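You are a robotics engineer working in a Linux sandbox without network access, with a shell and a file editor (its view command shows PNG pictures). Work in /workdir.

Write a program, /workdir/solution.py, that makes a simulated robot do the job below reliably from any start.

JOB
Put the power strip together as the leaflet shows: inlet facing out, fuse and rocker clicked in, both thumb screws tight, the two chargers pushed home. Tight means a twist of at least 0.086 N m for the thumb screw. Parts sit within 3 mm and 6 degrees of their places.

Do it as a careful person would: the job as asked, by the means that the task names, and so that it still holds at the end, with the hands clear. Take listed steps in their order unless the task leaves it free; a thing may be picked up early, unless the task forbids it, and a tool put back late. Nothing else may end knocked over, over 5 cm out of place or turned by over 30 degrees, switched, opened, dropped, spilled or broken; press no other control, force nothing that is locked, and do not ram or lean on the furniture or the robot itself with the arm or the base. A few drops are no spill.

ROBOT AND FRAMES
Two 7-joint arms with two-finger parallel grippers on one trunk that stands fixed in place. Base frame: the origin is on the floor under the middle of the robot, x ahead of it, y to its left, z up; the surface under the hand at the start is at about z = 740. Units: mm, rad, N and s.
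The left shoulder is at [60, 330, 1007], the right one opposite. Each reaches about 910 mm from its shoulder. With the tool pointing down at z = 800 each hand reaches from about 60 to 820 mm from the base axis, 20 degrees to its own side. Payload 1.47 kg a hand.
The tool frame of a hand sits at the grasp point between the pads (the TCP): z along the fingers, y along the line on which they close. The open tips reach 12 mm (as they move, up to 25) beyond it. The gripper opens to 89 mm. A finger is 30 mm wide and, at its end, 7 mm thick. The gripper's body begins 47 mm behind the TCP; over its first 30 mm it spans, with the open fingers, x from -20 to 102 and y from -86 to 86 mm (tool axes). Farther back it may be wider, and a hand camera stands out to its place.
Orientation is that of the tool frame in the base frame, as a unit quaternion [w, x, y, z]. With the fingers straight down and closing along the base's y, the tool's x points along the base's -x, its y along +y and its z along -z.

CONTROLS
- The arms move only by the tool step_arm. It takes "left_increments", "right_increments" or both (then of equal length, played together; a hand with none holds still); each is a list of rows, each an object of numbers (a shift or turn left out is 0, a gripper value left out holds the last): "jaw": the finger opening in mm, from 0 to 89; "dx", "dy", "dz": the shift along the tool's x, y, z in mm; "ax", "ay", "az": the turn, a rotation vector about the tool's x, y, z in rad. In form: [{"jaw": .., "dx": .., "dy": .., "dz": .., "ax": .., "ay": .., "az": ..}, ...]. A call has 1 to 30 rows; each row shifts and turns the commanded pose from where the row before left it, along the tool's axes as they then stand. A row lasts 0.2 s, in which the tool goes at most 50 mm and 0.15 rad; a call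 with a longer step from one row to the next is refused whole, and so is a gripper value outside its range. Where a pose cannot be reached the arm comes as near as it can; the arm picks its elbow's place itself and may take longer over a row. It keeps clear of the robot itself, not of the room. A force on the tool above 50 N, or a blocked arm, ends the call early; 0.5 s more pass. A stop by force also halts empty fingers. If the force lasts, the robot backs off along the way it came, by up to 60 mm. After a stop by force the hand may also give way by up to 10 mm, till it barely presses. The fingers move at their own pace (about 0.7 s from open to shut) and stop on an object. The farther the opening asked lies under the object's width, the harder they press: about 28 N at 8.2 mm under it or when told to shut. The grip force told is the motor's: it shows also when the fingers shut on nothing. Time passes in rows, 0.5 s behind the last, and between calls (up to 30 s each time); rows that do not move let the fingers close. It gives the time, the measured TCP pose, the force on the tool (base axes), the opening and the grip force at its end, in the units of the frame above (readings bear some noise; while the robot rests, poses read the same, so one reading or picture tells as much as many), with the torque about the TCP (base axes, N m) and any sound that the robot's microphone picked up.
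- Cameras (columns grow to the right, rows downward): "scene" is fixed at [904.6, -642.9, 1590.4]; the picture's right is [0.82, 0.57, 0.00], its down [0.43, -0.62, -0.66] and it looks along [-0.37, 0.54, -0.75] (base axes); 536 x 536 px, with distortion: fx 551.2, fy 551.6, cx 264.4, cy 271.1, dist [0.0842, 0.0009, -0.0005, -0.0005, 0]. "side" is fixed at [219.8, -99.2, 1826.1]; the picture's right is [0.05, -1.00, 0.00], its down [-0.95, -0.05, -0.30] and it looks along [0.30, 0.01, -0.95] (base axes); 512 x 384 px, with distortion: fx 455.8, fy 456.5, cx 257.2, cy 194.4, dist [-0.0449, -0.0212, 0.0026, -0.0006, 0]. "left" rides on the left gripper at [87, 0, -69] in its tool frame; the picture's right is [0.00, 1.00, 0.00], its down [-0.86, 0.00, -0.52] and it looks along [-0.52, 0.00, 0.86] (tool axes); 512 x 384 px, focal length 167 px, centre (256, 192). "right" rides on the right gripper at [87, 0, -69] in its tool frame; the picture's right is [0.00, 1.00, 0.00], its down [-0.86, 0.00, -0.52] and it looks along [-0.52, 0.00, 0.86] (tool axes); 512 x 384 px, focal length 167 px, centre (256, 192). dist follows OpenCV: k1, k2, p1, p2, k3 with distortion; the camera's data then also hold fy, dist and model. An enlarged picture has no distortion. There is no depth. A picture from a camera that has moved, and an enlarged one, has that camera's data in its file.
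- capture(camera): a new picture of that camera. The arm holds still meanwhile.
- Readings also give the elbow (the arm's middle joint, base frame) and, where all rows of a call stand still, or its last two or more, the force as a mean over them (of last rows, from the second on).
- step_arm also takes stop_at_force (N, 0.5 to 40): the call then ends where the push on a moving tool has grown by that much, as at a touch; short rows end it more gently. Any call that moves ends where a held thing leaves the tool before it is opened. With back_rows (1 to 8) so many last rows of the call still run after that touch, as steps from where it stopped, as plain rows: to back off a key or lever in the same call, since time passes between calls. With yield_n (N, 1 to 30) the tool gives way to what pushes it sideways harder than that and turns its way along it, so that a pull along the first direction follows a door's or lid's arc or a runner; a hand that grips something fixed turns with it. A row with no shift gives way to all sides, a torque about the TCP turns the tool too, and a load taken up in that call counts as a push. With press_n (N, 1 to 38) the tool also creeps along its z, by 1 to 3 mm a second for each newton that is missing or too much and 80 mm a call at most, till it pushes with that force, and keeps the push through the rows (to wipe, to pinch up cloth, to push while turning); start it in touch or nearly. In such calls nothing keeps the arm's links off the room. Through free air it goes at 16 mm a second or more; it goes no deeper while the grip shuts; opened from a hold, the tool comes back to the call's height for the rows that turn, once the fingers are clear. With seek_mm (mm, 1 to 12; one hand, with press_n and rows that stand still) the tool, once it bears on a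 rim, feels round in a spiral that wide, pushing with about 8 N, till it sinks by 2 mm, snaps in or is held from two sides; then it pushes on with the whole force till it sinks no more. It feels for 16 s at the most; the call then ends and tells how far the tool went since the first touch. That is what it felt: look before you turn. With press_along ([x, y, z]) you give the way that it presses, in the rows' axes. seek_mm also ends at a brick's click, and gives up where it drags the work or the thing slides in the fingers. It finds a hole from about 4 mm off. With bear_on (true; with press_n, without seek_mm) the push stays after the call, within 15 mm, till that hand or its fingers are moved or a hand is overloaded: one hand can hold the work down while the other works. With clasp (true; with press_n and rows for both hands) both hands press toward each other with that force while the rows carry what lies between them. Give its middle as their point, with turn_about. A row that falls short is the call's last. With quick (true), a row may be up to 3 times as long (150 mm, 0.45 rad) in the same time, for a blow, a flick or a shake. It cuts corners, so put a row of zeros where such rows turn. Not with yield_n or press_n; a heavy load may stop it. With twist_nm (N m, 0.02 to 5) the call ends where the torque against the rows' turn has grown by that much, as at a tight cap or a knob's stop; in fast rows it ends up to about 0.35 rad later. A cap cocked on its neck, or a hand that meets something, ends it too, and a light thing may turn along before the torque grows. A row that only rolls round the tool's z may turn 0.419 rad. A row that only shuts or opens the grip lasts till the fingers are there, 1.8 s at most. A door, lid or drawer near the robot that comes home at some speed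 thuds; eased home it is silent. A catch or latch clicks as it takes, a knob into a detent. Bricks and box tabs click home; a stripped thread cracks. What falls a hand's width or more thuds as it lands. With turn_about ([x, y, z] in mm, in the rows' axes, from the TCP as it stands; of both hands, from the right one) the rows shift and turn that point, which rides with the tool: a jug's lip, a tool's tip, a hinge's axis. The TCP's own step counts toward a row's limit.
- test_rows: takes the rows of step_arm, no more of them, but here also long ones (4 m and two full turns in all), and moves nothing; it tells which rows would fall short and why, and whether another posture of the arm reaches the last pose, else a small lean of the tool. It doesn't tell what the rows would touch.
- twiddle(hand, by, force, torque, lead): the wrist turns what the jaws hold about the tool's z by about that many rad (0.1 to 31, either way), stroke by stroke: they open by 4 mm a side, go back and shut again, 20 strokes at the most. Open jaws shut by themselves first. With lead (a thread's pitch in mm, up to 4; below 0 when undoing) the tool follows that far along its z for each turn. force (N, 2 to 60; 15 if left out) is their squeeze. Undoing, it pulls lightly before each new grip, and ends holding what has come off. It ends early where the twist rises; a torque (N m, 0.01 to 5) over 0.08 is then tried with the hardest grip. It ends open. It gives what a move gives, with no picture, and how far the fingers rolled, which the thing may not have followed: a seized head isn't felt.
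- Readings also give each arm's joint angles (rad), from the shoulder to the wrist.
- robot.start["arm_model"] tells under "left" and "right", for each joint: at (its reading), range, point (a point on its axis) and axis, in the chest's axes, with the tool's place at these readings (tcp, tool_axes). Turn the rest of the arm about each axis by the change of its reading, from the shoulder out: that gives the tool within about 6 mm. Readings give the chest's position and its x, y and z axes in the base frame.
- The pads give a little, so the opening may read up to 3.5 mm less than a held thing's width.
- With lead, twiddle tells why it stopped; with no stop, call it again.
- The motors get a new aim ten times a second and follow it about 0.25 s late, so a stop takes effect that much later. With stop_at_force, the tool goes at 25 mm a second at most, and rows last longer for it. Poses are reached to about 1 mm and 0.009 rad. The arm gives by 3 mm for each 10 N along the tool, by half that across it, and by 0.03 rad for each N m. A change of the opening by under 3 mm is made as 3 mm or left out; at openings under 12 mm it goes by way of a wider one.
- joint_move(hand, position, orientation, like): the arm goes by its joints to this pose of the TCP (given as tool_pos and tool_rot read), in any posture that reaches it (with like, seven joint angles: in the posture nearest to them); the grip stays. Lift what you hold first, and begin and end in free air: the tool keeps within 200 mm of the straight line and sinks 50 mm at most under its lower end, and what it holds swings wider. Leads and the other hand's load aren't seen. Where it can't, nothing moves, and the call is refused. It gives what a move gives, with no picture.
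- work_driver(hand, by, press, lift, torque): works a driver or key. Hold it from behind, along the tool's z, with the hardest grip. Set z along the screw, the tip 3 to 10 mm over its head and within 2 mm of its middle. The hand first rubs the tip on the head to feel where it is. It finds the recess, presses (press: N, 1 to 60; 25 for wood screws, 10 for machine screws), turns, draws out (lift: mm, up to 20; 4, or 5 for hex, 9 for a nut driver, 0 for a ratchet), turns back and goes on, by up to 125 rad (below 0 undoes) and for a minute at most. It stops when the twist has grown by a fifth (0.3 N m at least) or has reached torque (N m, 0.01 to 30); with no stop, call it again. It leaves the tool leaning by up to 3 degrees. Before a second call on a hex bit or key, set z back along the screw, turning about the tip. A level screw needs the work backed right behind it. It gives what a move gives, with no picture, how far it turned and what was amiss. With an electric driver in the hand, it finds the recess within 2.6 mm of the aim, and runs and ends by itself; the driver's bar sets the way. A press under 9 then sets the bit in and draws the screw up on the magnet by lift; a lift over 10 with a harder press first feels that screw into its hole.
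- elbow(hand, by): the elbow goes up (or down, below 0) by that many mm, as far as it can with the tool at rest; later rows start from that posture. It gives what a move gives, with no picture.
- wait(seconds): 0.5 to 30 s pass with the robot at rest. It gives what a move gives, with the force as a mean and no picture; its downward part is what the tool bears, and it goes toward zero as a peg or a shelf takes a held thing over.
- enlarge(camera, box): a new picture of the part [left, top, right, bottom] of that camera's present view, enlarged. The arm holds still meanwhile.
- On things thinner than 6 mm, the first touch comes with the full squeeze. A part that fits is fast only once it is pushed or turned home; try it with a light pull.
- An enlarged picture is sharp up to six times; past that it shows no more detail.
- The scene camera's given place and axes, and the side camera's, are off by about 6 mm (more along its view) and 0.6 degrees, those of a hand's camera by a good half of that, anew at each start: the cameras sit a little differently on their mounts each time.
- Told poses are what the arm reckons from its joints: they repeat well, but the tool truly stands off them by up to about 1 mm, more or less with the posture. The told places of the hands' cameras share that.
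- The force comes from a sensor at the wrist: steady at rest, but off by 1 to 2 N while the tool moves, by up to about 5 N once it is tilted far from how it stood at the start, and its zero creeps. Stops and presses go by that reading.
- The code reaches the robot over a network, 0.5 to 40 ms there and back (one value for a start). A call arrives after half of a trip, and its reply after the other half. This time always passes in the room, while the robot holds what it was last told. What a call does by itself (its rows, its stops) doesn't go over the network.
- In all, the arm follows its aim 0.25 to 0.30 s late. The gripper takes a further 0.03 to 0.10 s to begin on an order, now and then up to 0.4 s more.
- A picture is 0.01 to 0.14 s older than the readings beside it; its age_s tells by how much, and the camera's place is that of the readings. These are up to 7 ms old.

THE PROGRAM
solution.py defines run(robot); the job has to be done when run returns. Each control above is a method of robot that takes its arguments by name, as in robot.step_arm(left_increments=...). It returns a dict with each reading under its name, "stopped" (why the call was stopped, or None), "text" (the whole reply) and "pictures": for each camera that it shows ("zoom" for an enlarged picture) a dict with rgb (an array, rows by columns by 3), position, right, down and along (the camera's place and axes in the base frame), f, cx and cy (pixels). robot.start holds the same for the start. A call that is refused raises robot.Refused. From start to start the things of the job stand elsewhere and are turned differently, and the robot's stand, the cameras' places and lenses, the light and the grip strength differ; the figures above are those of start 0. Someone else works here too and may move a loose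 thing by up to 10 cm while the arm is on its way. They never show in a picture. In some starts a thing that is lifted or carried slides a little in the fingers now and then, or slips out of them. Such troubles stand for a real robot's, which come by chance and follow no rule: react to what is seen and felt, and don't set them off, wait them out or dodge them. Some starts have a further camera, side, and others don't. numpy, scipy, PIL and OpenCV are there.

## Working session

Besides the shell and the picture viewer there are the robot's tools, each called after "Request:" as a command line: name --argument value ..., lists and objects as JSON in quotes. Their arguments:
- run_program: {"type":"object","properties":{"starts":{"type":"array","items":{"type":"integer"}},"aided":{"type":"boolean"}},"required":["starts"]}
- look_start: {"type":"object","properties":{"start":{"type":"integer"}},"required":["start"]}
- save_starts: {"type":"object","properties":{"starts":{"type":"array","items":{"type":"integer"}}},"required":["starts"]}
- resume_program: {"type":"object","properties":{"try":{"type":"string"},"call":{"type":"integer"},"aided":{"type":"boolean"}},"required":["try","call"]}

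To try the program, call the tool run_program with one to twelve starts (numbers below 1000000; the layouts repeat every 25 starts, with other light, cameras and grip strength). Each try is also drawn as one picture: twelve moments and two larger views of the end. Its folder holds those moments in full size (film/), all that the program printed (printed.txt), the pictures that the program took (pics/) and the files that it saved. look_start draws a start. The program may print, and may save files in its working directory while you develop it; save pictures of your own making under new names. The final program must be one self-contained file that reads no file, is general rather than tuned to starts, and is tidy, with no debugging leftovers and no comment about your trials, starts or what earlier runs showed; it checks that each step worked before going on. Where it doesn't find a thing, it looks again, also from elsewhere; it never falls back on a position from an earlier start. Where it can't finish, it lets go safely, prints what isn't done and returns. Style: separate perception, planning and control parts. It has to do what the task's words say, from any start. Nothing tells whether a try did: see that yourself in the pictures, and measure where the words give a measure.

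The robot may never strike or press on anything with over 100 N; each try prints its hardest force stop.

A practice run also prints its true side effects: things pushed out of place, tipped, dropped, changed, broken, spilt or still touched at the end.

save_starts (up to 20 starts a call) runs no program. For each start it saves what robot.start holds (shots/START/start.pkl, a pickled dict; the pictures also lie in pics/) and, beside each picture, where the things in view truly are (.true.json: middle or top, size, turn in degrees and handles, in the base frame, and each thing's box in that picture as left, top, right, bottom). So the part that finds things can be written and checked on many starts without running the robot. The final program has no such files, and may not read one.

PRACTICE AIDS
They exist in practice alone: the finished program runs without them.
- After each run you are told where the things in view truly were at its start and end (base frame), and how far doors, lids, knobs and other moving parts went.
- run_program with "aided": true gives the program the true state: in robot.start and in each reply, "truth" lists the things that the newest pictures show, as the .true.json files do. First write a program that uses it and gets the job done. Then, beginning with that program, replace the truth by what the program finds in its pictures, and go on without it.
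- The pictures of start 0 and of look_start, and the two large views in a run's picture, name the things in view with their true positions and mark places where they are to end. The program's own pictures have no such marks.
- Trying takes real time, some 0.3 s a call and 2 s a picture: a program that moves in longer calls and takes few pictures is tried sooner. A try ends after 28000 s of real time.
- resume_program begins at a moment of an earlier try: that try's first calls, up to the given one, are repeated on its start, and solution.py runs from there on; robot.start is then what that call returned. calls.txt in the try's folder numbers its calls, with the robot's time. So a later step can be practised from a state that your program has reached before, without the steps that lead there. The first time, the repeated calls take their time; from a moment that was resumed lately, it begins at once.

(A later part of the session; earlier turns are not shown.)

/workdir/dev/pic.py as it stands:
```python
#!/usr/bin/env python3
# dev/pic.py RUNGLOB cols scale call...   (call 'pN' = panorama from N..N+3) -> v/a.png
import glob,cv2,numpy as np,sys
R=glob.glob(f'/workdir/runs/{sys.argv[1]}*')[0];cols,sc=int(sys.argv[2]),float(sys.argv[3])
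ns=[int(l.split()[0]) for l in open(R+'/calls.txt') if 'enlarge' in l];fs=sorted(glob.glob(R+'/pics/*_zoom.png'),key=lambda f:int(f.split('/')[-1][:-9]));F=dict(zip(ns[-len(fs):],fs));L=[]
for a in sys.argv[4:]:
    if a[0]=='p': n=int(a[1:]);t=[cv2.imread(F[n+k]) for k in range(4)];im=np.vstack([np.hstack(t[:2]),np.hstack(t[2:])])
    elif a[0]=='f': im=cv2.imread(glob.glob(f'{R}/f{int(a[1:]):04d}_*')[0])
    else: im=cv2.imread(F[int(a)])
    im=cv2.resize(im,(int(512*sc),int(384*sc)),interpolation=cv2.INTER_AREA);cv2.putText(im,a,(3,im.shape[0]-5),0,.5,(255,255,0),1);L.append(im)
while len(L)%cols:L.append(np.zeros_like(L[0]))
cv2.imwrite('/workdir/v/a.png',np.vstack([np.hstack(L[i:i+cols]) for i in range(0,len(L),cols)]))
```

View /workdir/v/a.png

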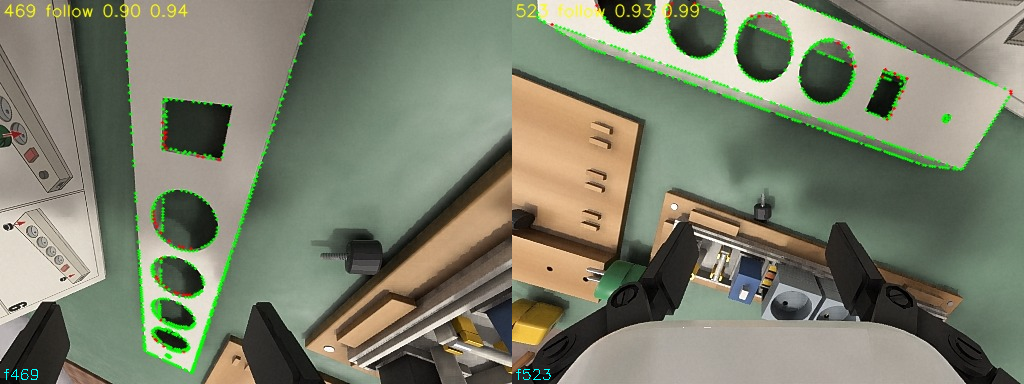

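```bash
cd /workdir && for r in 019*1401 019*1409 016*1307; do grep -A12 "plan cover" runs/$r/log.txt | grep "plan\|j0.0\|held\|step. . n. j[678]" | head -3 | cut -c1-150; done; f() { sed -n "$2p" runs/022_start$1/log.txt | grep -v "ident\|TRUE [bms][raow]" | cut -c1-${3:-150}; echo; }; f 1421 498,512 | grep -v join; f 1424 466,478 330;  python3 dev/pic.py '022*1421' 2 1 f397 p404 >/dev/null
```

```text
 plan cover [ 816.36 -175.9   755.89] 2.2s ('right', 'w', 58.0, 'lean', 30, 30, 'cost', 2.93, True, array([11.  ,  0.  , 24.81]))
  #506 t629.0 step r n4 j0.0  [ 811.7 -196.1  772.3] F [-0.1 -0.1 -0.7] w 58.0 27.5 
  fit#508 held cover e0.91 c0.96 seen0.54 d [ 0.02 -0.17 -0.16] [-0.23  0.05 -0.06] at [ 816.81 -175.1   785.68] 0.91/0.92
 plan cover [810.47 -26.7  756.69] 2.8s ('right', 'w', 58.0, 'lean', 33, 30, 'cost', 3.21, True, array([-0.  ,  0.  , 24.81]))
  #436 t558.2 step r n5 j0.0  [805.  -40.9 777.7] F [-0.9  0.4  3.8] w 62.9 27.6 
  fit#438 held cover e0.92 c1.00 seen0.56 d [ 0.67 -0.75 -0.36] [12.59 -0.02  7.13] at [808.7  -27.2  788.61] 0.66/0.92
 plan cover [837.82 -47.87 756.19] 2.2s ('right', 'w', 58.0, 'lean', 36, 30, 'cost', 3.69, True, array([ 0.  ,  0.  , 27.81]))
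  #453 t553.9 step r n5 j0.0  [830.2 -63.3 778.3] F [0.2 0.  0.1] w 64.0 28.5 
  fit#455 held cover e0.80 c0.68 seen0.80 d [-1.46  0.45 -0.27] [-17.24   0.38  10.43] at [837.36 -48.46 791.78] 0.29/0.80
  fit#410 rescan rocker e0.82 c1.00 seen1.00 d [-0.72  1.33 -0.24] [-0.05 -0.02  0.49] at [563.83 -74.68 748.38] 
== state 11b call 412 cpu 162
STEP 11 rocker
  fit#413 inspect cover e0.82 c0.99 seen0.96 d [-0.67  0.66  0.02] [ 0.    0.02 -0.06] at [635.17 -29.42 775.62] 0.82/0.84/0.89
  misfit [-0.66 -0.67  0.03  0.06]
 plan rocker [563.83 -74.68 748.38] 0.1s ('left', 'w', 18.0, 'lean', 0, 0, 'cost', 1.42, True, array([ 0.  ,  0.  , 25.46]))
  fit#417 follow rocker e0.86 c0.48 seen1.00 d [-1.24 -0.67  0.34] [ 0.04 -0.03 -0.08] at [562.59 -75.35 748.73] 
  #418 t594.6 step l n4 j32.0  [563.9 -74.6 829.1] F [-0.1  0.1  0.4] w 31.7 0.1 

  TRUE strip cover [585. -81. 829. -90.   0.]
  fit#380 held cover e0.85 c0.93 seen0.45 d [-0.15  0.03 -0.06] [-0.12 -0.02 -0.  ] at [585.74 -80.67 831.6 ] 0.85/0.85
  #381 t535.1 step r n5 j {'stop_at_force': 5} [585.3 -81.8 822.3] F [-0.4 -0.1 -0.5] w 58.1 27.6 
  TRUE strip cover [585. -82. 809. -90.   0.]
  fit#382 held cover e0.88 c0.93 seen0.45 d [ 0.15  0.01 -0.09] [ 0.02 -0.01  0.  ] at [585.11 -81.09 811.67] 0.88/0.88
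  #383 t538.0 step r n10 j {'stop_at_force': 3.5} [585.1 -78.6 811. ] F [-0.4  0.   0. ] w 58.1 28.0 
  #384 t541.1 step r n13 j {'stop_at_force': 3.5} [584.6 -78.8 794.9] F [-0.2  0.1 -0.2] w 58.1 28.0 
  #385 t542.3 step r n3 j {'stop_at_force': 3.5} [584.9 -81.4 793.2] F [-0.2  0.4 -0.4] w 58.1 27.4 
  #386 t544.3 step r n9 j {'stop_at_force': 3.5} [585.6 -80.8 788.7] F [-0.4 -0.1  1.5] w 58.1 27.8  stopped in row 7 (right hand): force
  high 1.86
  #387 t561.4 step r n2 j {'press_n': 8, 'seek_mm': 3, 'press_along': [-0.0, 0.01, 1.0]} [584.7 -80.6 788.4] F [4.3 6.8 6.8] w 58.1 27.7  the right tool went since the first touch: [-0.7, 0.3, -0.1]
  high 1.56
  #388 t563.4 step r n2 j63.1  [584.7 -80.6 788.4] F [-0.3  0.   0.9] w 63.1 0.1 
Traceback (most recent call last):
  File "/workdir/dev/pic.py", line 7, in <module>
    if a[0]=='p': n=int(a[1:]);t=[cv2.imread(F[n+k]) for k in range(4)];im=np.vstack([np.hstack(t[:2]),np.hstack(t[2:])])
                                             ~^^^^^
KeyError: 404
```

```bash
cd /workdir && wc -l src/* && cat src/60_plan.py
```

```text
   112 src/00_head.py
   155 src/10_shape.py
   140 src/20_parts.py
    22 src/25_seats.py
   329 src/30_vision.py
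   271 src/40_scene.py
    91 src/45_gauge.py
   150 src/50_reach.py
   235 src/60_plan.py
   122 src/70_arm.py
   289 src/80_work.py
   200 src/90_job.py
  2116 total
LEAST_PLAY = 5
STOP_COST = 1.5
PAD_HALF_WIDTH, PAD_INSET = 15, 1.5


@dataclass
class Grip:
    """The tool's pose in a part's axes, the part's width between the pads, and how poor the hold is."""
    tool: np.ndarray
    width: float
    cost: float

    def opening(self, play=LEAST_PLAY):
        return max(self.width + play, 12)


def grips_on_pinch(kind, pinch, axis):
    """Grips on two opposite faces: from all round, shallow and deep, and with the pads' middles or their sides."""
    middle, half = (pinch.low + pinch.high) / 2, (pinch.high - pinch.low) / 2
    across, width = np.eye(3)[axis], 2 * half[axis]
    face = np.array(list(itertools.product(*([0] if i == axis else spread(-half[i], half[i], 1) for i in range(3)))))
    hand = hand_shape(round(width) + 2, round(width) + LEAST_PLAY)
    approaches = [*turns(across, np.arange(24) * 15 * DEG) @ np.roll(across, 1),
                  *(-up for up in kind.rests if up @ across == 0 and np.abs(up).max() < 1)]
    for ahead, flip in itertools.product(approaches, (1,) if kind.symmetry == ROUND and axis < 2 else (1, -1)):
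        axes = np.array([np.cross(flip * across, ahead), flip * across, ahead]).T
        sideways, _, deep = (face @ axes).T
        for reach, slide in itertools.product((3, 5, 7, 9, 12, 15, 18, 22, 26), (0, 6, -6, 11, -11, 14, -14)):
            tip = deep.min() + reach
            inset = np.minimum(PAD_HALF_WIDTH - np.abs(sideways - slide), tip - PAD_INSET - deep)
            touched = face[inset > 0]
            tool = frame(axes, middle + axes @ (slide, 0, tip - fingertip(width)))
            if len(touched) > 3 and hand.gap_to(carry(inverse(tool @ FINGER_AXES), kind.shape.points), 1) > 0.3:
                lever = length(np.cross(touched.mean(0) + middle, across))
                cost = (2.5 + 0.1 * lever) / length(touched.std(0)) + 2 / inset.max() + 0.025 * abs(slide)
                yield Grip(tool, width, cost)


class Grips:
    """Grips, with their tool poses, their costs and the corners of their hands as arrays."""

    def __init__(self, grips):
        self.each = grips
        self.tools, self.costs = np.array([grip.tool for grip in grips]), np.float32([grip.cost for grip in grips])
        self.outlines = np.array([carry(grip.tool, hand_outline(grip.width, grip.opening())) for grip in grips])


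@lru_cache(maxsize=None)
def grips_of(kind):
    return Grips([replace(grip, cost=grip.cost + drawback) for pinch, axis, drawback in kind.pinches
                  for grip in grips_on_pinch(kind, pinch, axis) if grip.cost < 4])


@dataclass
class Hold:
    """A part's pose and the posture of the arm that holds it there."""
    part: np.ndarray
    joints: np.ndarray


@dataclass
class Transfer:
    """One carry of a part: which hand takes it how, where from and where to, and the cost of its whole route."""
    hand: str
    grip: Grip
    source: Hold
    target: Hold
    cost: float
    final: bool


class Placement:
    """A part at a pose, and what it costs either hand to hold it there by each grip.

    The costs begin as estimates and are worked out in full only for the grips that come into question."""
    ALLOWANCE = 0.4

    def __init__(self, room, kind, pose, grips, lean_weight=0.6):
        self.room, self.grips, self.joints = room, grips, {}
        twins = pose @ kind.twins
        self.twins = twins[(np.abs(twins[:, 2, :3] @ grips.tools[:, :3, 1].T) < 0.55).any(1)]
        tools = self.twins[:, None] @ grips.tools
        lean, cant = np.arccos(np.clip(-tools[..., 2, 2], -1, 1)), np.abs(tools[..., 2, 1])
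        height = (grips.outlines @ self.twins[:, 2, :3].T).min(1).T + pose[2, 3] - TABLE
        costs = np.where((height > 0.1) & (lean < 92 * DEG) & (cant < 0.55), grips.costs / 2, np.inf)
        costs += lean_weight * lean ** 2 + 3 * cant + 0.6 / np.clip(height, 1, 4) + room.misgivings(tools)
        flanges = tools[..., :3, 3] - WRIST_TO_TCP[2] * tools[..., :3, 2]
        self.costs = self.ALLOWANCE + np.float32([
            costs + np.interp(length(flanges - SHOULDERS[hand]), (660, 725), (0, 0.3), right=np.inf) for hand in HANDS])
        self.lowest = self.costs.min(1, initial=np.inf)

    def work_out(self, hand, twin, index):
        grip = self.grips.each[index]
        tool = self.twins[twin] @ grip.tool
        gap, joints, cost = self.room.gap(tool, grip.width, grip.opening()), None, np.inf
        if gap > 0.2:
            joints, cost = self.room.working_posture(HANDS[hand], tool)
        else:
            self.costs[:, twin, index] = np.inf
        self.joints[hand, twin, index] = joints
        self.costs[hand, twin, index] += cost + closeness(gap) - self.ALLOWANCE
        self.lowest[:, index] = self.costs[:, :, index].min(1)

    def hold(self, hand, index):
        """The cheapest way for a hand to hold the part by a grip, or None if its cost had to be worked out first."""
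        key = hand, self.costs[hand, :, index].argmin(), index
        return Hold(self.twins[key[1]], self.joints[key]) if key in self.joints else self.work_out(*key)


def closeness(gap):
    """The cost of passing things so closely."""
    return 2.5 / (gap + 0.3) - 0.39


def cheapest_route(source, stops, targets, limit):
    """The first carry of the cheapest route to one of the targets, by way of any of the stops."""
    nodes = [source, *targets, *stops]
    lowest = np.array([node.lowest.ravel() for node in nodes])
    links = np.array([(row + lowest).min(1) for row in lowest], float)
    while targets:
        costs, before = dijkstra(links + STOP_COST, indices=0, return_predecessors=True)
        route = [1 + costs[1:1 + len(targets)].argmin()]
        if costs[route[0]] - STOP_COST >= limit:
            break
        while route[0]:
            route.insert(0, before[route[0]])
        keys = [(node, *divmod((lowest[a] + lowest[b]).argmin(), len(source.grips.each)))
                for a, b in itertools.pairwise(route) for node in (a, b)]
        changed = next((node for node, hand, index in [keys[-1], *keys] if not nodes[node].hold(hand, index)), None)
        if changed is None:
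            _, hand, index = keys[0]
            return Transfer(HANDS[hand], source.grips.each[index], source.hold(hand, index),
                            nodes[route[1]].hold(hand, index), costs[route[-1]] - STOP_COST, len(route) == 2)
        lowest[changed] = nodes[changed].lowest.ravel()
        links[changed] = links[:, changed] = (lowest[changed] + lowest).min(1)
    return None


def bare_spots(room, outline, drawbacks=None):
    """Places on the table for the middle of an outline, the best first: with room around it, and close to it."""
    places, middle = room.places[::4, ::4][room.elbow_room[::4, ::4] > 25], outline.mean(0)[:2]
    space = np.minimum(room.elbow_room[room.cells(places[:, None] + outline[:, :2] - middle)].min(1), 55)
    costs = drawbacks(places) if drawbacks else 0.1 * length(places - middle)
    costs = costs + sum(30 * (length(places - tool[:2, 3]) < 50) for tool in room.scene.setbacks)
    return places[np.argsort(costs - space + 1e3 * (space < 15))]


def table_stops(room, kind, near, grips):
    """Free places to put a part down, in each way that it can lie: close to a point, and where both hands reach."""
    def reaches(places):
        return np.array([length(places - SHOULDERS[hand][:2]) for hand in HANDS])

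    wishes = (lambda places: 0.1 * np.abs(reaches(places).min(0) - 480) + 0.03 * length(places - near[:2]),
              lambda places: 0.15 * np.maximum(reaches(places).max(0), 560))
    stops = []
    for up, yaw in itertools.product(kind.rests + kind.self_righting, np.arange(12) * 30 * DEG):
        if abs(up[2]) < 1 or yaw < 1.99 * np.pi / kind.symmetry:
            rotation = turn(yaw * Z) @ turn(aligning(up, Z))
            outline = kind.shape.points[some_of(len(kind.shape.points), 80)] @ rotation.T
            for place in {tuple(bare_spots(room, outline, wish)[0] - outline.mean(0)[:2]) for wish in wishes}:
                stops.append(Placement(room, kind, resting(kind, rotation, place, TABLE), grips))
    return stops


def plan_transfer(scene, thing, goal=None):
    """The next carry that brings a part toward a goal pose or, if there is none, out of the way.

    A part that no hand reaches squarely is taken askew, as if it were tipped toward the robot."""
    room, kind, grips = Room(scene, [thing]), thing.kind, grips_of(thing.kind)
    source, direct = Placement(room, kind, thing.pose, grips), None
    if goal is not None:
        target = Placement(room, kind, goal, grips, lean_weight=1.0)
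        direct = cheapest_route(source, [], [target], 9)
        if direct and direct.cost < 5:
            return direct
    stops = table_stops(room, kind, thing.position, grips)
    axis = max([*thing.pose[:3, :3].T, *-thing.pose[:3, :3].T], key=lambda direction: -direction[1])
    for tip in (0, 10, 15, 20, 25):
        source = Placement(room, kind, swung(thing.pose, tip * DEG * axis, thing.position), grips) if tip else source
        best = cheapest_route(source, *(([], stops) if goal is None else (stops, [target])), direct.cost if direct else 30)
        if best or direct:
            return replace(best, final=best.final and goal is not None) if best else direct
    return None


def best_hold(placements, hand, limit):
    """The best hold at one of these placements for a hand that has its part already, and so only one grip."""
    key = HANDS.index(hand), 0
    while (best := min(placements, key=lambda placement: placement.lowest[key])).lowest[key] < limit:
        if hold := best.hold(*key):
            return hold
    return None


def revise_transfer(scene, held, transfer, goal):
    """The carry as it can still be made if the part has come to sit otherwise in the fingers, or None."""
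    room, kind, grip = Room(scene, [held.thing]), held.thing.kind, replace(transfer.grip, tool=inverse(held.pose))
    tips = corners_of(box(16, grip.width / 2, around(fingertip(grip.width), 1), ""))
    if length(carry(grip.tool, tips) - carry(transfer.grip.tool, tips)).max() < 2:
        return transfer
    grips = Grips([replace(grip, cost=0)])
    for pose, limit in ((goal, 9 if transfer.final else 3), (transfer.target.part, 9)):
        if pose is not None and (hold := best_hold([Placement(room, kind, pose, grips)], transfer.hand, limit)):
            return replace(transfer, grip=grip, target=hold, final=pose is goal)
    hold = best_hold(table_stops(room, kind, held.thing.position, grips), transfer.hand, 9)
    return hold and replace(transfer, grip=grip, target=hold, final=False)


def plan_fetch(scene, things, goal):
    """The thing to take next and its carry: the handiest of these things, or else one that lies in their way."""
    neighbours = sorted((other for other in scene.things if other.loose and other not in things),
                        key=lambda other: min(other.distance_to(thing.position) for thing in things))
    for candidates, aim in [(things, goal), *(([other], None) for other in neighbours[:2])]:
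        plans = [(thing, transfer) for thing in candidates if (transfer := plan_transfer(scene, thing, aim))]
        if plans:
            return min(plans, key=lambda plan: plan[1].cost)
    return None, None


def plan_touch(room, busy_hand, spot, opening, most_lean, yaws=12):
    """The hand, the tool's pose and the posture for bringing the fingertips down on a spot.

    The fingers close along the spot's y, or one of so many directions spread evenly from there."""
    options, point = [], spot[:3, 3]
    for hand, lean, yaw in itertools.product(HANDS, np.arange(0, most_lean + 0.01, 5 * DEG), np.arange(yaws) / yaws):
        rotation = turn((2 * np.pi * yaw + heading(spot[:3, 0])) * Z) @ FINGERS_DOWN
        axis = unit(np.cross(Z, SHOULDERS[hand] - point))
        rotation = turn(lean * max([*rotation.T, *-rotation.T], key=axis.dot)) @ rotation
        tips = hand_outline(opening, opening) @ rotation.T
        tool = frame(rotation, point - tips[tips[:, 2] < tips[:, 2].min() + 0.5].mean(0))
        joints, cost = room.working_posture(hand, tool)
        cost += 4 * lean + 20 * abs(rotation[2, 0]) + 0.3 * (hand != busy_hand) + room.misgivings(tool)
        if cost < np.inf:
            options.append((cost + closeness(room.gap(tool, opening, opening)), hand, tool, joints))
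    return min(options, key=lambda option: option[0])[1:] if options else None
```

```bash
cd /workdir && cat src/20_parts.py && cat summ.txt | head -80
```

```text
@dataclass(eq=False)
class Kind:
    """A kind of thing. A part's z points up as it is fitted, and its x runs along the strip, away from the inlet."""
    name: str
    shape: Shape
    colour: str                 # the one it is spotted by
    rests: tuple = (Z,)         # which of its directions may point up when it lies free, the likeliest first
    symmetry: int = 1           # how many turns about its z leave it as it was
    pinches: tuple = ()
    reversible: bool = False    # whether it is the same upside down
    self_righting: tuple = ()   # directions that may point up when it is let go, for it then falls upright

    @cached_property
    def twins(self):
        turns = [turn(Z * 2 * np.pi * k / self.symmetry) for k in range(self.symmetry)]
        return np.array([frame(t) for t in turns + [t @ turn(np.pi * X) for t in turns if self.reversible]])


def pinches(x, y, z, axes, drawback=0.1):
    """Boxes whose opposite faces the pads may take, each with the axis across them and a cost; the last axis is worst."""
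    return tuple((box(x, y, z, ""), "xyz".index(axis), drawback * (axis == axes[-1])) for axis in axes)


def charger(colour):
    solids = [box(12.8, 18, (2, 32), colour, bevel=3.8), rod(0, 0, 17.9, (-15.2, 2), colour, bevel=1.0),
              *mirrored(Y, rod(0, 9.5, 2, (-32, -15.2), "steel", bevel=0.8))]
    return Kind(colour + " charger", Shape(solids), colour, (unit(X - 0.176 * Z), Y, -Z), 2,
                pinches(9, 18, (5, 29), "y") + pinches(12.8, 14, (5, 29), "x") + pinches(1.5, 9.5, 32, "z", 1.5))


TABLE = 740
FLOOR = 6
SOCKETS = (-30, 16, 62, 108)
POSTS = (-126, 145)
ROUND = 24

BASE = Kind("base", Shape([
    box(178, 47, (-7, 0), "wood"), *mirrored(X, box((160, 172), 20, (0, 8), "wood")),
    *mirrored(X, *mirrored(Y, box((100, 150), (29.2, 41), (0, 8), "wood"))),
    box(160, 29, (0, FLOOR), "white"), box((-160, -157), 22.55, (FLOOR, 12), "white"),
    box((153.7, 160), 22.55, (FLOOR, 12), "white"), box((153.7, 156.3), 22.55, (12, 16.2), "white"),
    box((-132.05, -130.5), 15.7, (FLOOR, 12.4), "white"),
    box(around(-76, 13.7), 17.7, (FLOOR, 13.1), "white"), box(around(-76, 11.5), 15.5, (FLOOR, 13.1), "", hollow=True),
    box((-56.65, -54.45), 15.3, (FLOOR, 11.2), "white"), box((132.45, 134.65), 15.3, (FLOOR, 11.2), "white"),
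    *(solid for x in POSTS for solid in (rod(x, 0, 4.2, (FLOOR, 30.3), "white"), rod(x, 0, 4.2, (30.3, 42), "yellow"),
                                         rod(x, 0, 2.2, (31, 42), "", hollow=True))),
    *mirrored(Y, box(160, (22.55, 29), (FLOOR, 12), "white"), box(156.3, (22.55, 25.4), (12, 16.2), "white"),
              box((-156.3, -153.7), (16.2, 22.55), (12, 16.2), "white"),
              box((-157, -132.05), (13.5, 15.7), (FLOOR, 12.4), "white"),
              box((-54.45, 132.45), (3.6, 5.5), (FLOOR, 11.2), "white"),
              box((-54.45, 132.45), (13.45, 15.3), (FLOOR, 11.2), "white"),
              *(box(around(x, 1.5), (15.3, 22.55), (FLOOR, 13.1), "white") for x in range(-53, 132, 46)),
              box(around(-104, 5.9), around(12, 2.85), (FLOOR, 21.4), "yellow"),
              box(around(-104, 3.9), around(12, 2.85), (16.8, 21.4), "", hollow=True),
              box(around(-104, 4), (16.6, 18.5), (FLOOR, 20.1), "white"))], 2.5), "white")
RACK = Kind("rack", Shape([
    box(100, 104, (0, 8), "wood"), box((-100, -44), 104, (8, 22.5), "wood"),
    *mirrored(Y, *(box(around(x + side, 2.25), around(76, 7.9), (8, 12.2), "wood")
                   for x in (-10, 34, 80) for side in (-6.65, 6.65)))], 2.5), "wood")
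CRADLE = Kind("cradle", Shape([box(14, 11, (0, 9.7), "wood"), *mirrored(X, box((3.9, 14), 11, (9.7, 12), "wood"))]),
              "wood", symmetry=2)
LEAFLET = Kind("leaflet", Shape([box((0, 20), 220, (0, 330), "white")], 7), "white")
LEAFLET_LEAN = 20 * DEG

BAR = Kind("earth bar", Shape([box(93, 3, (-9.5, -6.5), "copper"), box(6.75, 1.3, (-6.5, 9.5), "copper")]), "copper",
           (Z, unit(Y - 0.105 * Z)), 2, pinches(6.75, 1.3, (-6.5, 9.5), "xy", 1.5), self_righting=(unit(Z + 0.58 * Y),))
RAIL = Kind("rail", Shape([box(93, 3.45, (-10, -7), "yellow"),
                           *mirrored(X, *(box((x + 2.7 * side, x + 4.25 * side), 3.45, (-7, 10), "yellow")
                                          for x in (23, 69) for side in (1, -1)))]), "yellow",
            (Z, Y), 2, pinches(around(23, 4.25), 3.45, (-7, 10), "xy", 1.5))
FUSE = Kind("fuse", Shape([rod(0, 0, 2.85, 10, "white"), *mirrored(Z, rod(0, 0, 3.15, (10, 16), "steel"))], 1), "white",
            (X,), ROUND, pinches(0.5, 3.15, 16, "y", 3) + pinches(2.5, 2.5, 16, "z"), reversible=True)
SWITCH = Kind("switch block", Shape([box(10.85, 14.85, (-19, 13.2), "blue"), box(2.93, 4.9, (13.2, 19), "white")]), "blue",
              (Z, X, Y), 2, pinches(11, 15, (-19, 13.2), "xy"))
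INLET = Kind("inlet", Shape([box(11.86, 12.87, 12.5, "black")],
                            printed_outline=[(x, y, 12.52) for x, y in (
                                (-8.3, 0), (1, 7.6), (1, 2.85), (8.3, 2.85), (8.3, -2.85), (1, -2.85), (1, -7.6))]),
             "black", (Z, -Z, X, -X, Y, -Y), 1, pinches(12, 13, 12.5, "xy"))
CUP = Kind("socket cup", Shape([box(20.82, 21.82, (2, 18), "grey"), rod(0, 0, 19, (5.8, 18), "", hollow=True),
                                *mirrored(Y, rod(0, 9.5, 2.83, (2, 5.8), "", hollow=True),
                                          box(20.82, (19, 21.82), (-18, 2), "grey"))]), "grey",
           (Z, X, Y, -Z), 2, pinches(21, 22, 18, "y") + pinches(21, 22, (2, 18), "x"))
COVER = Kind("cover", Shape([box(160, 29, 16.5, "white"), box(157, 26, (-16.5, 14), "", hollow=True),
                             box(around(-76, 9.6), 13.8, (14, 16.5), "", hollow=True),
                             *(rod(x, 0, 2.5, (14, 16.5), "", hollow=True) for x in POSTS),
                             *(rod(x, 0, 19.2, (14, 16.5), "", hollow=True) for x in SOCKETS)], 2.5), "white",
             pinches=pinches(16, 29, 16.5, "y"))
ROCKER = Kind("rocker", Shape([box(8.84, 12.84, (-8, -1.7), "red"), box(8.62, 12.62, (-1.7, 7.65), "red")]), "red",
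              (Z, X, Y, -Z), 2, pinches(9, 13, 8, "xy"))
SCREW = Kind("thumb screw", Shape([rod(0, 0, 8.89, (0.96, 11.04), "black"), rod(0, 0, 7.92, (0, 12), "black"),
                                   rod(0, 0, 1.9, (-12.2, 0), "steel", bevel=0.9)], 1), "black",
             (X, -Z), ROUND, pinches(1.5, 9, (1, 11), "y") + pinches(1.5, 1.5, 12, "z"))
GREEN_CHARGER, YELLOW_CHARGER = charger("green"), charger("yellow")

WIDEST = 89
FINGER_AXES = frame(np.array([X, Z, -Y]).T)
CAMERA_IN_TOOL = frame(turn(-31.13 * DEG * Y) @ turn(90 * DEG * Z), (87, 0, -69))


def fingertip(opening):
    """How far the tips reach past the TCP: the fingers swing on links."""
    return np.sqrt(55 ** 2 - (opening / 2 - 9.035) ** 2) - 30.04


def plate(half, end, radius, z):
    """A layer of a finger, with its two rounded corners."""
    return [box(half, (end - 39, end - radius), z, "black"), box(half - radius, (end - radius, end), z, "black"),
            *mirrored(X, rod(half - radius, end - radius, radius, z, "black"))]


def finger_shape(opening):
    """Both fingers as the camera sees them, in FINGER_AXES."""
    tip, face = fingertip(opening), opening / 2
    return Shape(mirrored(Z, *plate(14.62, tip - 1.49, 2.8, (face, face + 2)),
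                          *plate(15.86, tip, 4.16, (face + 2, face + 6.93)),
                          *plate(7.8, tip - 8.35, 5.6, (face + 6.93, face + 13.9))))


@lru_cache(maxsize=None)
def hand_shape(shut, opened, with_camera=True):
    """The room that a hand takes while it goes between two openings, in FINGER_AXES."""
    tip, back, inner, outer = fingertip(shut), fingertip(opened), shut / 2, opened / 2
    camera = [box((70, 103), (-102, -60), 17, "black"), box((38, 70), (-128, -90), 8, "black")] if with_camera else []
    return Shape([*mirrored(Z, *plate(15.9, tip, 4.2, (inner, outer + 7)),
                            box(8, (back - 40, tip - 8), (inner, outer + 14), "black"),
                            box(14, (back - 53, tip - 38), (inner, outer + 24), "black"),
                            box(14, (back - 95, tip - 53), (6, outer + 42), "black")),
                  box(24, (-80, -46), 54, "white"), box(38, (-200, -80), 54, "white"),
                  box((-57, -30), (-122, -79), 17, "black"), *camera])


def hand_outline(shut, opened):
    """The points of a hand that stand out, in the tool's axes."""
    tip, back, side = fingertip(shut), fingertip(opened), opened / 2
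    return np.vstack([list(itertools.product(xs, (y, -y), (z,))) for xs, y, z in (
        ((-12.5, 12.5), side + 7, tip), ((-15.9, 15.9), side + 7, tip - 2.3), ((-14, 14), side + 24, tip - 38),
        ((-14, 14), side + 42, back - 53), ((-24, 24), 54, -46), ((-38, 38), 54, -80), ((-38, 38), 54, -200),
        ((-57,), 17, -79), ((-57,), 17, -122), ((70, 103), 17, -60), ((103,), 17, -102))])


== 0 ['scene', 'right', 'left', 'side'] [ 904.6 -642.9 1590.4] (536, 536, 3) [409.8, 215.1, 1045.6] [545.4, -288.8, 999.1] [0.0, 0.1, 1006.7] 167.4 (384, 512, 3)
   brass contact rail [642, 316, 758] [186, 7, 20] 81 0 [748, 768]
   brass contact rail [711, 143, 750] [186, 7, 20] 90 0 [740, 760]
   cartridge fuse [426, -68, 743] [6, 32, 6] -92 0 [740, 746]
   copper earth bar [568, 260, 757] [186, 6, 19] -77 0 [748, 767]
   green charger [821, 206, 758] [36, 36, 64] -108 100 [735, 782]
   mains inlet [462, -21, 752] [24, 26, 25] -15 0 [740, 765]
   red rocker [482, -145, 748] [18, 26, 16] -1 0 [740, 756]
   socket cup [448, -328, 758] [42, 44, 36] -173 0 [740, 776]
   socket cup [453, -236, 758] [42, 44, 36] -161 0 [740, 776]
   socket cup [459, -522, 758] [42, 44, 36] -75 0 [740, 776]
   socket cup [604, -400, 758] [42, 44, 36] -47 0 [740, 776]
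   strip cover [697, -137, 756] [320, 58, 33] -86 0 [740, 773]
   switch block [437, 102, 759] [22, 30, 38] -133 0 [740, 778]
   thumb screw [431, -156, 749] [18, 18, 24] 62 90 [740, 758]
   thumb screw [748, 146, 749] [18, 18, 24] -166 90 [740, 758]
   yellow charger [467, 40, 758] [36, 36, 64] -10 100 [735, 782]
== 1 ['scene', 'right', 'left', 'side'] [ 421.5  899.4 1649.7] (536, 536, 3) [356.1, 163.0, 1090.1] [439.4, -217.3, 997.5] [0.0, 0.0, 1006.9] 167.4 (384, 512, 3)
   brass contact rail [763, 190, 758] [186, 7, 20] -90 0 [748, 768]
   brass contact rail [791, 61, 750] [186, 7, 20] 3 0 [740, 760]
   cartridge fuse [581, -198, 743] [6, 32, 6] -81 0 [740, 746]
   copper earth bar [682, 200, 757] [186, 6, 19] -84 0 [748, 767]
   green charger [855, 166, 758] [36, 36, 64] 53 100 [735, 782]
   mains inlet [558, 79, 752] [24, 26, 25] 98 0 [740, 765]
   red rocker [557, -240, 748] [18, 26, 16] -129 0 [740, 756]
   socket cup [592, -525, 758] [42, 44, 36] 27 0 [740, 776]
   socket cup [623, -449, 758] [42, 44, 36] 104 0 [740, 776]
   socket cup [693, -546, 758] [42, 44, 36] 160 0 [740, 776]
   socket cup [745, -458, 758] [42, 44, 36] -77 0 [740, 776]
   strip cover [818, -175, 756] [320, 58, 33] -104 0 [740, 773]
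   switch block [619, -157, 759] [22, 30, 38] 83 0 [740, 778]
   thumb screw [529, 191, 749] [18, 18, 24] 64 90 [740, 758]
   thumb screw [620, -49, 749] [18, 18, 24] -83 90 [740, 758]
   yellow charger [607, 12, 758] [36, 36, 64] -155 90 [735, 780]
== 2 ['scene', 'right', 'left', 'side'] [ 868.9  727.1 1467. ] (536, 536, 3) [407.5, 219.2, 1094.1] [432.9, -165.1, 995.2] [0.1, -0.0, 1007.0] 167.4 (384, 512, 3)
   brass contact rail [731, 284, 758] [186, 7, 20] 87 0 [748, 768]
   brass contact rail [815, 278, 750] [186, 7, 20] -94 0 [740, 760]
   cartridge fuse [493, -93, 743] [6, 32, 6] -104 0 [740, 746]
   copper earth bar [649, 364, 757] [186, 6, 19] -85 0 [748, 767]
   green charger [486, 164, 758] [36, 36, 64] 164 100 [735, 782]
   mains inlet [566, 45, 752] [24, 26, 25] -97 0 [740, 765]
   red rocker [548, -290, 748] [18, 26, 16] -69 0 [740, 756]
   socket cup [564, -207, 758] [42, 44, 36] -179 0 [740, 776]
   socket cup [602, -382, 758] [42, 44, 36] 27 0 [740, 776]
   socket cup [692, -345, 758] [42, 44, 36] -16 0 [740, 776]
   socket cup [736, -264, 758] [42, 44, 36] 106 0 [740, 776]
   strip cover [751, -23, 756] [320, 58, 33] 93 0 [740, 773]
   switch block [506, 52, 759] [22, 30, 38] -120 0 [740, 778]
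   thumb screw [626, 469, 749] [18, 18, 24] 62 90 [738, 760]
   thumb screw [742, 168, 749] [18, 18, 24] 39 90 [740, 758]
   yellow charger [477, 274, 758] [36, 36, 64] 82 100 [735, 782]
== 3 ['scene', 'right', 'left', 'side'] [-234.1  781.5 2292.8] (536, 536, 3) [459.4, 191.8, 1068.7] [481.4, -259.3, 1019.0] [-0.2, -0.2, 1007.1] 167.4 (384, 512, 3)
   brass contact rail [448, 229, 758] [186, 7, 20] -92 0 [748, 768]
   brass contact rail [554, 137, 750] [186, 7, 20] -115 0 [740, 760]
   cartridge fuse [350, -171, 743] [6, 32, 6] -69 0 [740, 746]
   copper earth bar [272, 53, 749] [186, 6, 19] 86 0 [740, 759]
   green charger [300, 349, 758] [36, 36, 64] -134 100 [735, 782]
   mains inlet [311, -246, 752] [24, 26, 25] -17 0 [740, 765]
   red rocker [283, -127, 748] [18, 26, 16] 44 0 [740, 756]
   socket cup [299, -386, 758] [42, 44, 36] 50 0 [740, 776]
   socket cup [461, -297, 758] [42, 44, 36] -99 0 [740, 776]
   socket cup [510, -372, 758] [42, 44, 36] -47 0 [740, 776]
   socket cup [623, -357, 758] [42, 44, 36] 38 0 [740, 776]
   strip cover [548, -140, 756] [320, 58, 33] -85 0 [740, 773]
   switch block [331, 50, 759] [22, 30, 38] 26 0 [740, 778]
   thumb screw [277, 246, 749] [18, 18, 24] -17 90 [740, 758]
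   thumb screw [393, 360, 749] [18, 18, 24] -56 90 [740, 758]
   yellow charger [675, 314, 758] [36, 36, 64] 89 100 [735, 782]
== 4 ['scene', 'right', 'left', 'side'] [ 664.   617.3 1445.1] (536, 536, 3) [453.3, 91.2, 1014.0] [384.5, -257.5, 1056.2] [0.1, -0.1, 1007.0] 167.4 (384, 512, 3)
   brass contact rail [630, 213, 758] [186, 7, 20] 95 0 [748, 768]
   brass contact rail [692, 90, 758] [186, 7, 20] -6 0 [748, 768]
   cartridge fuse [504, -78, 743] [6, 32, 6] -69 0 [740, 746]
   copper earth bar [894, 163, 749] [186, 6, 19] 159 0 [740, 759]
   green charger [497, 151, 758] [36, 36, 64] 8 100 [735, 782]
   mains inlet [561, -167, 752] [24, 26, 25] -9 0 [740, 765]
   red rocker [508, -294, 748] [18, 26, 16] 130 0 [740, 756]
   socket cup [526, -375, 758] [42, 44, 36] 63 0 [740, 776]
   socket cup [610, -600, 758] [42, 44, 36] -74 0 [740, 776]
   socket cup [641, -344, 758] [42, 44, 36] -117 0 [740, 776]
   socket cup [662, -484, 758] [42, 44, 36] 64 0 [740, 776]
```

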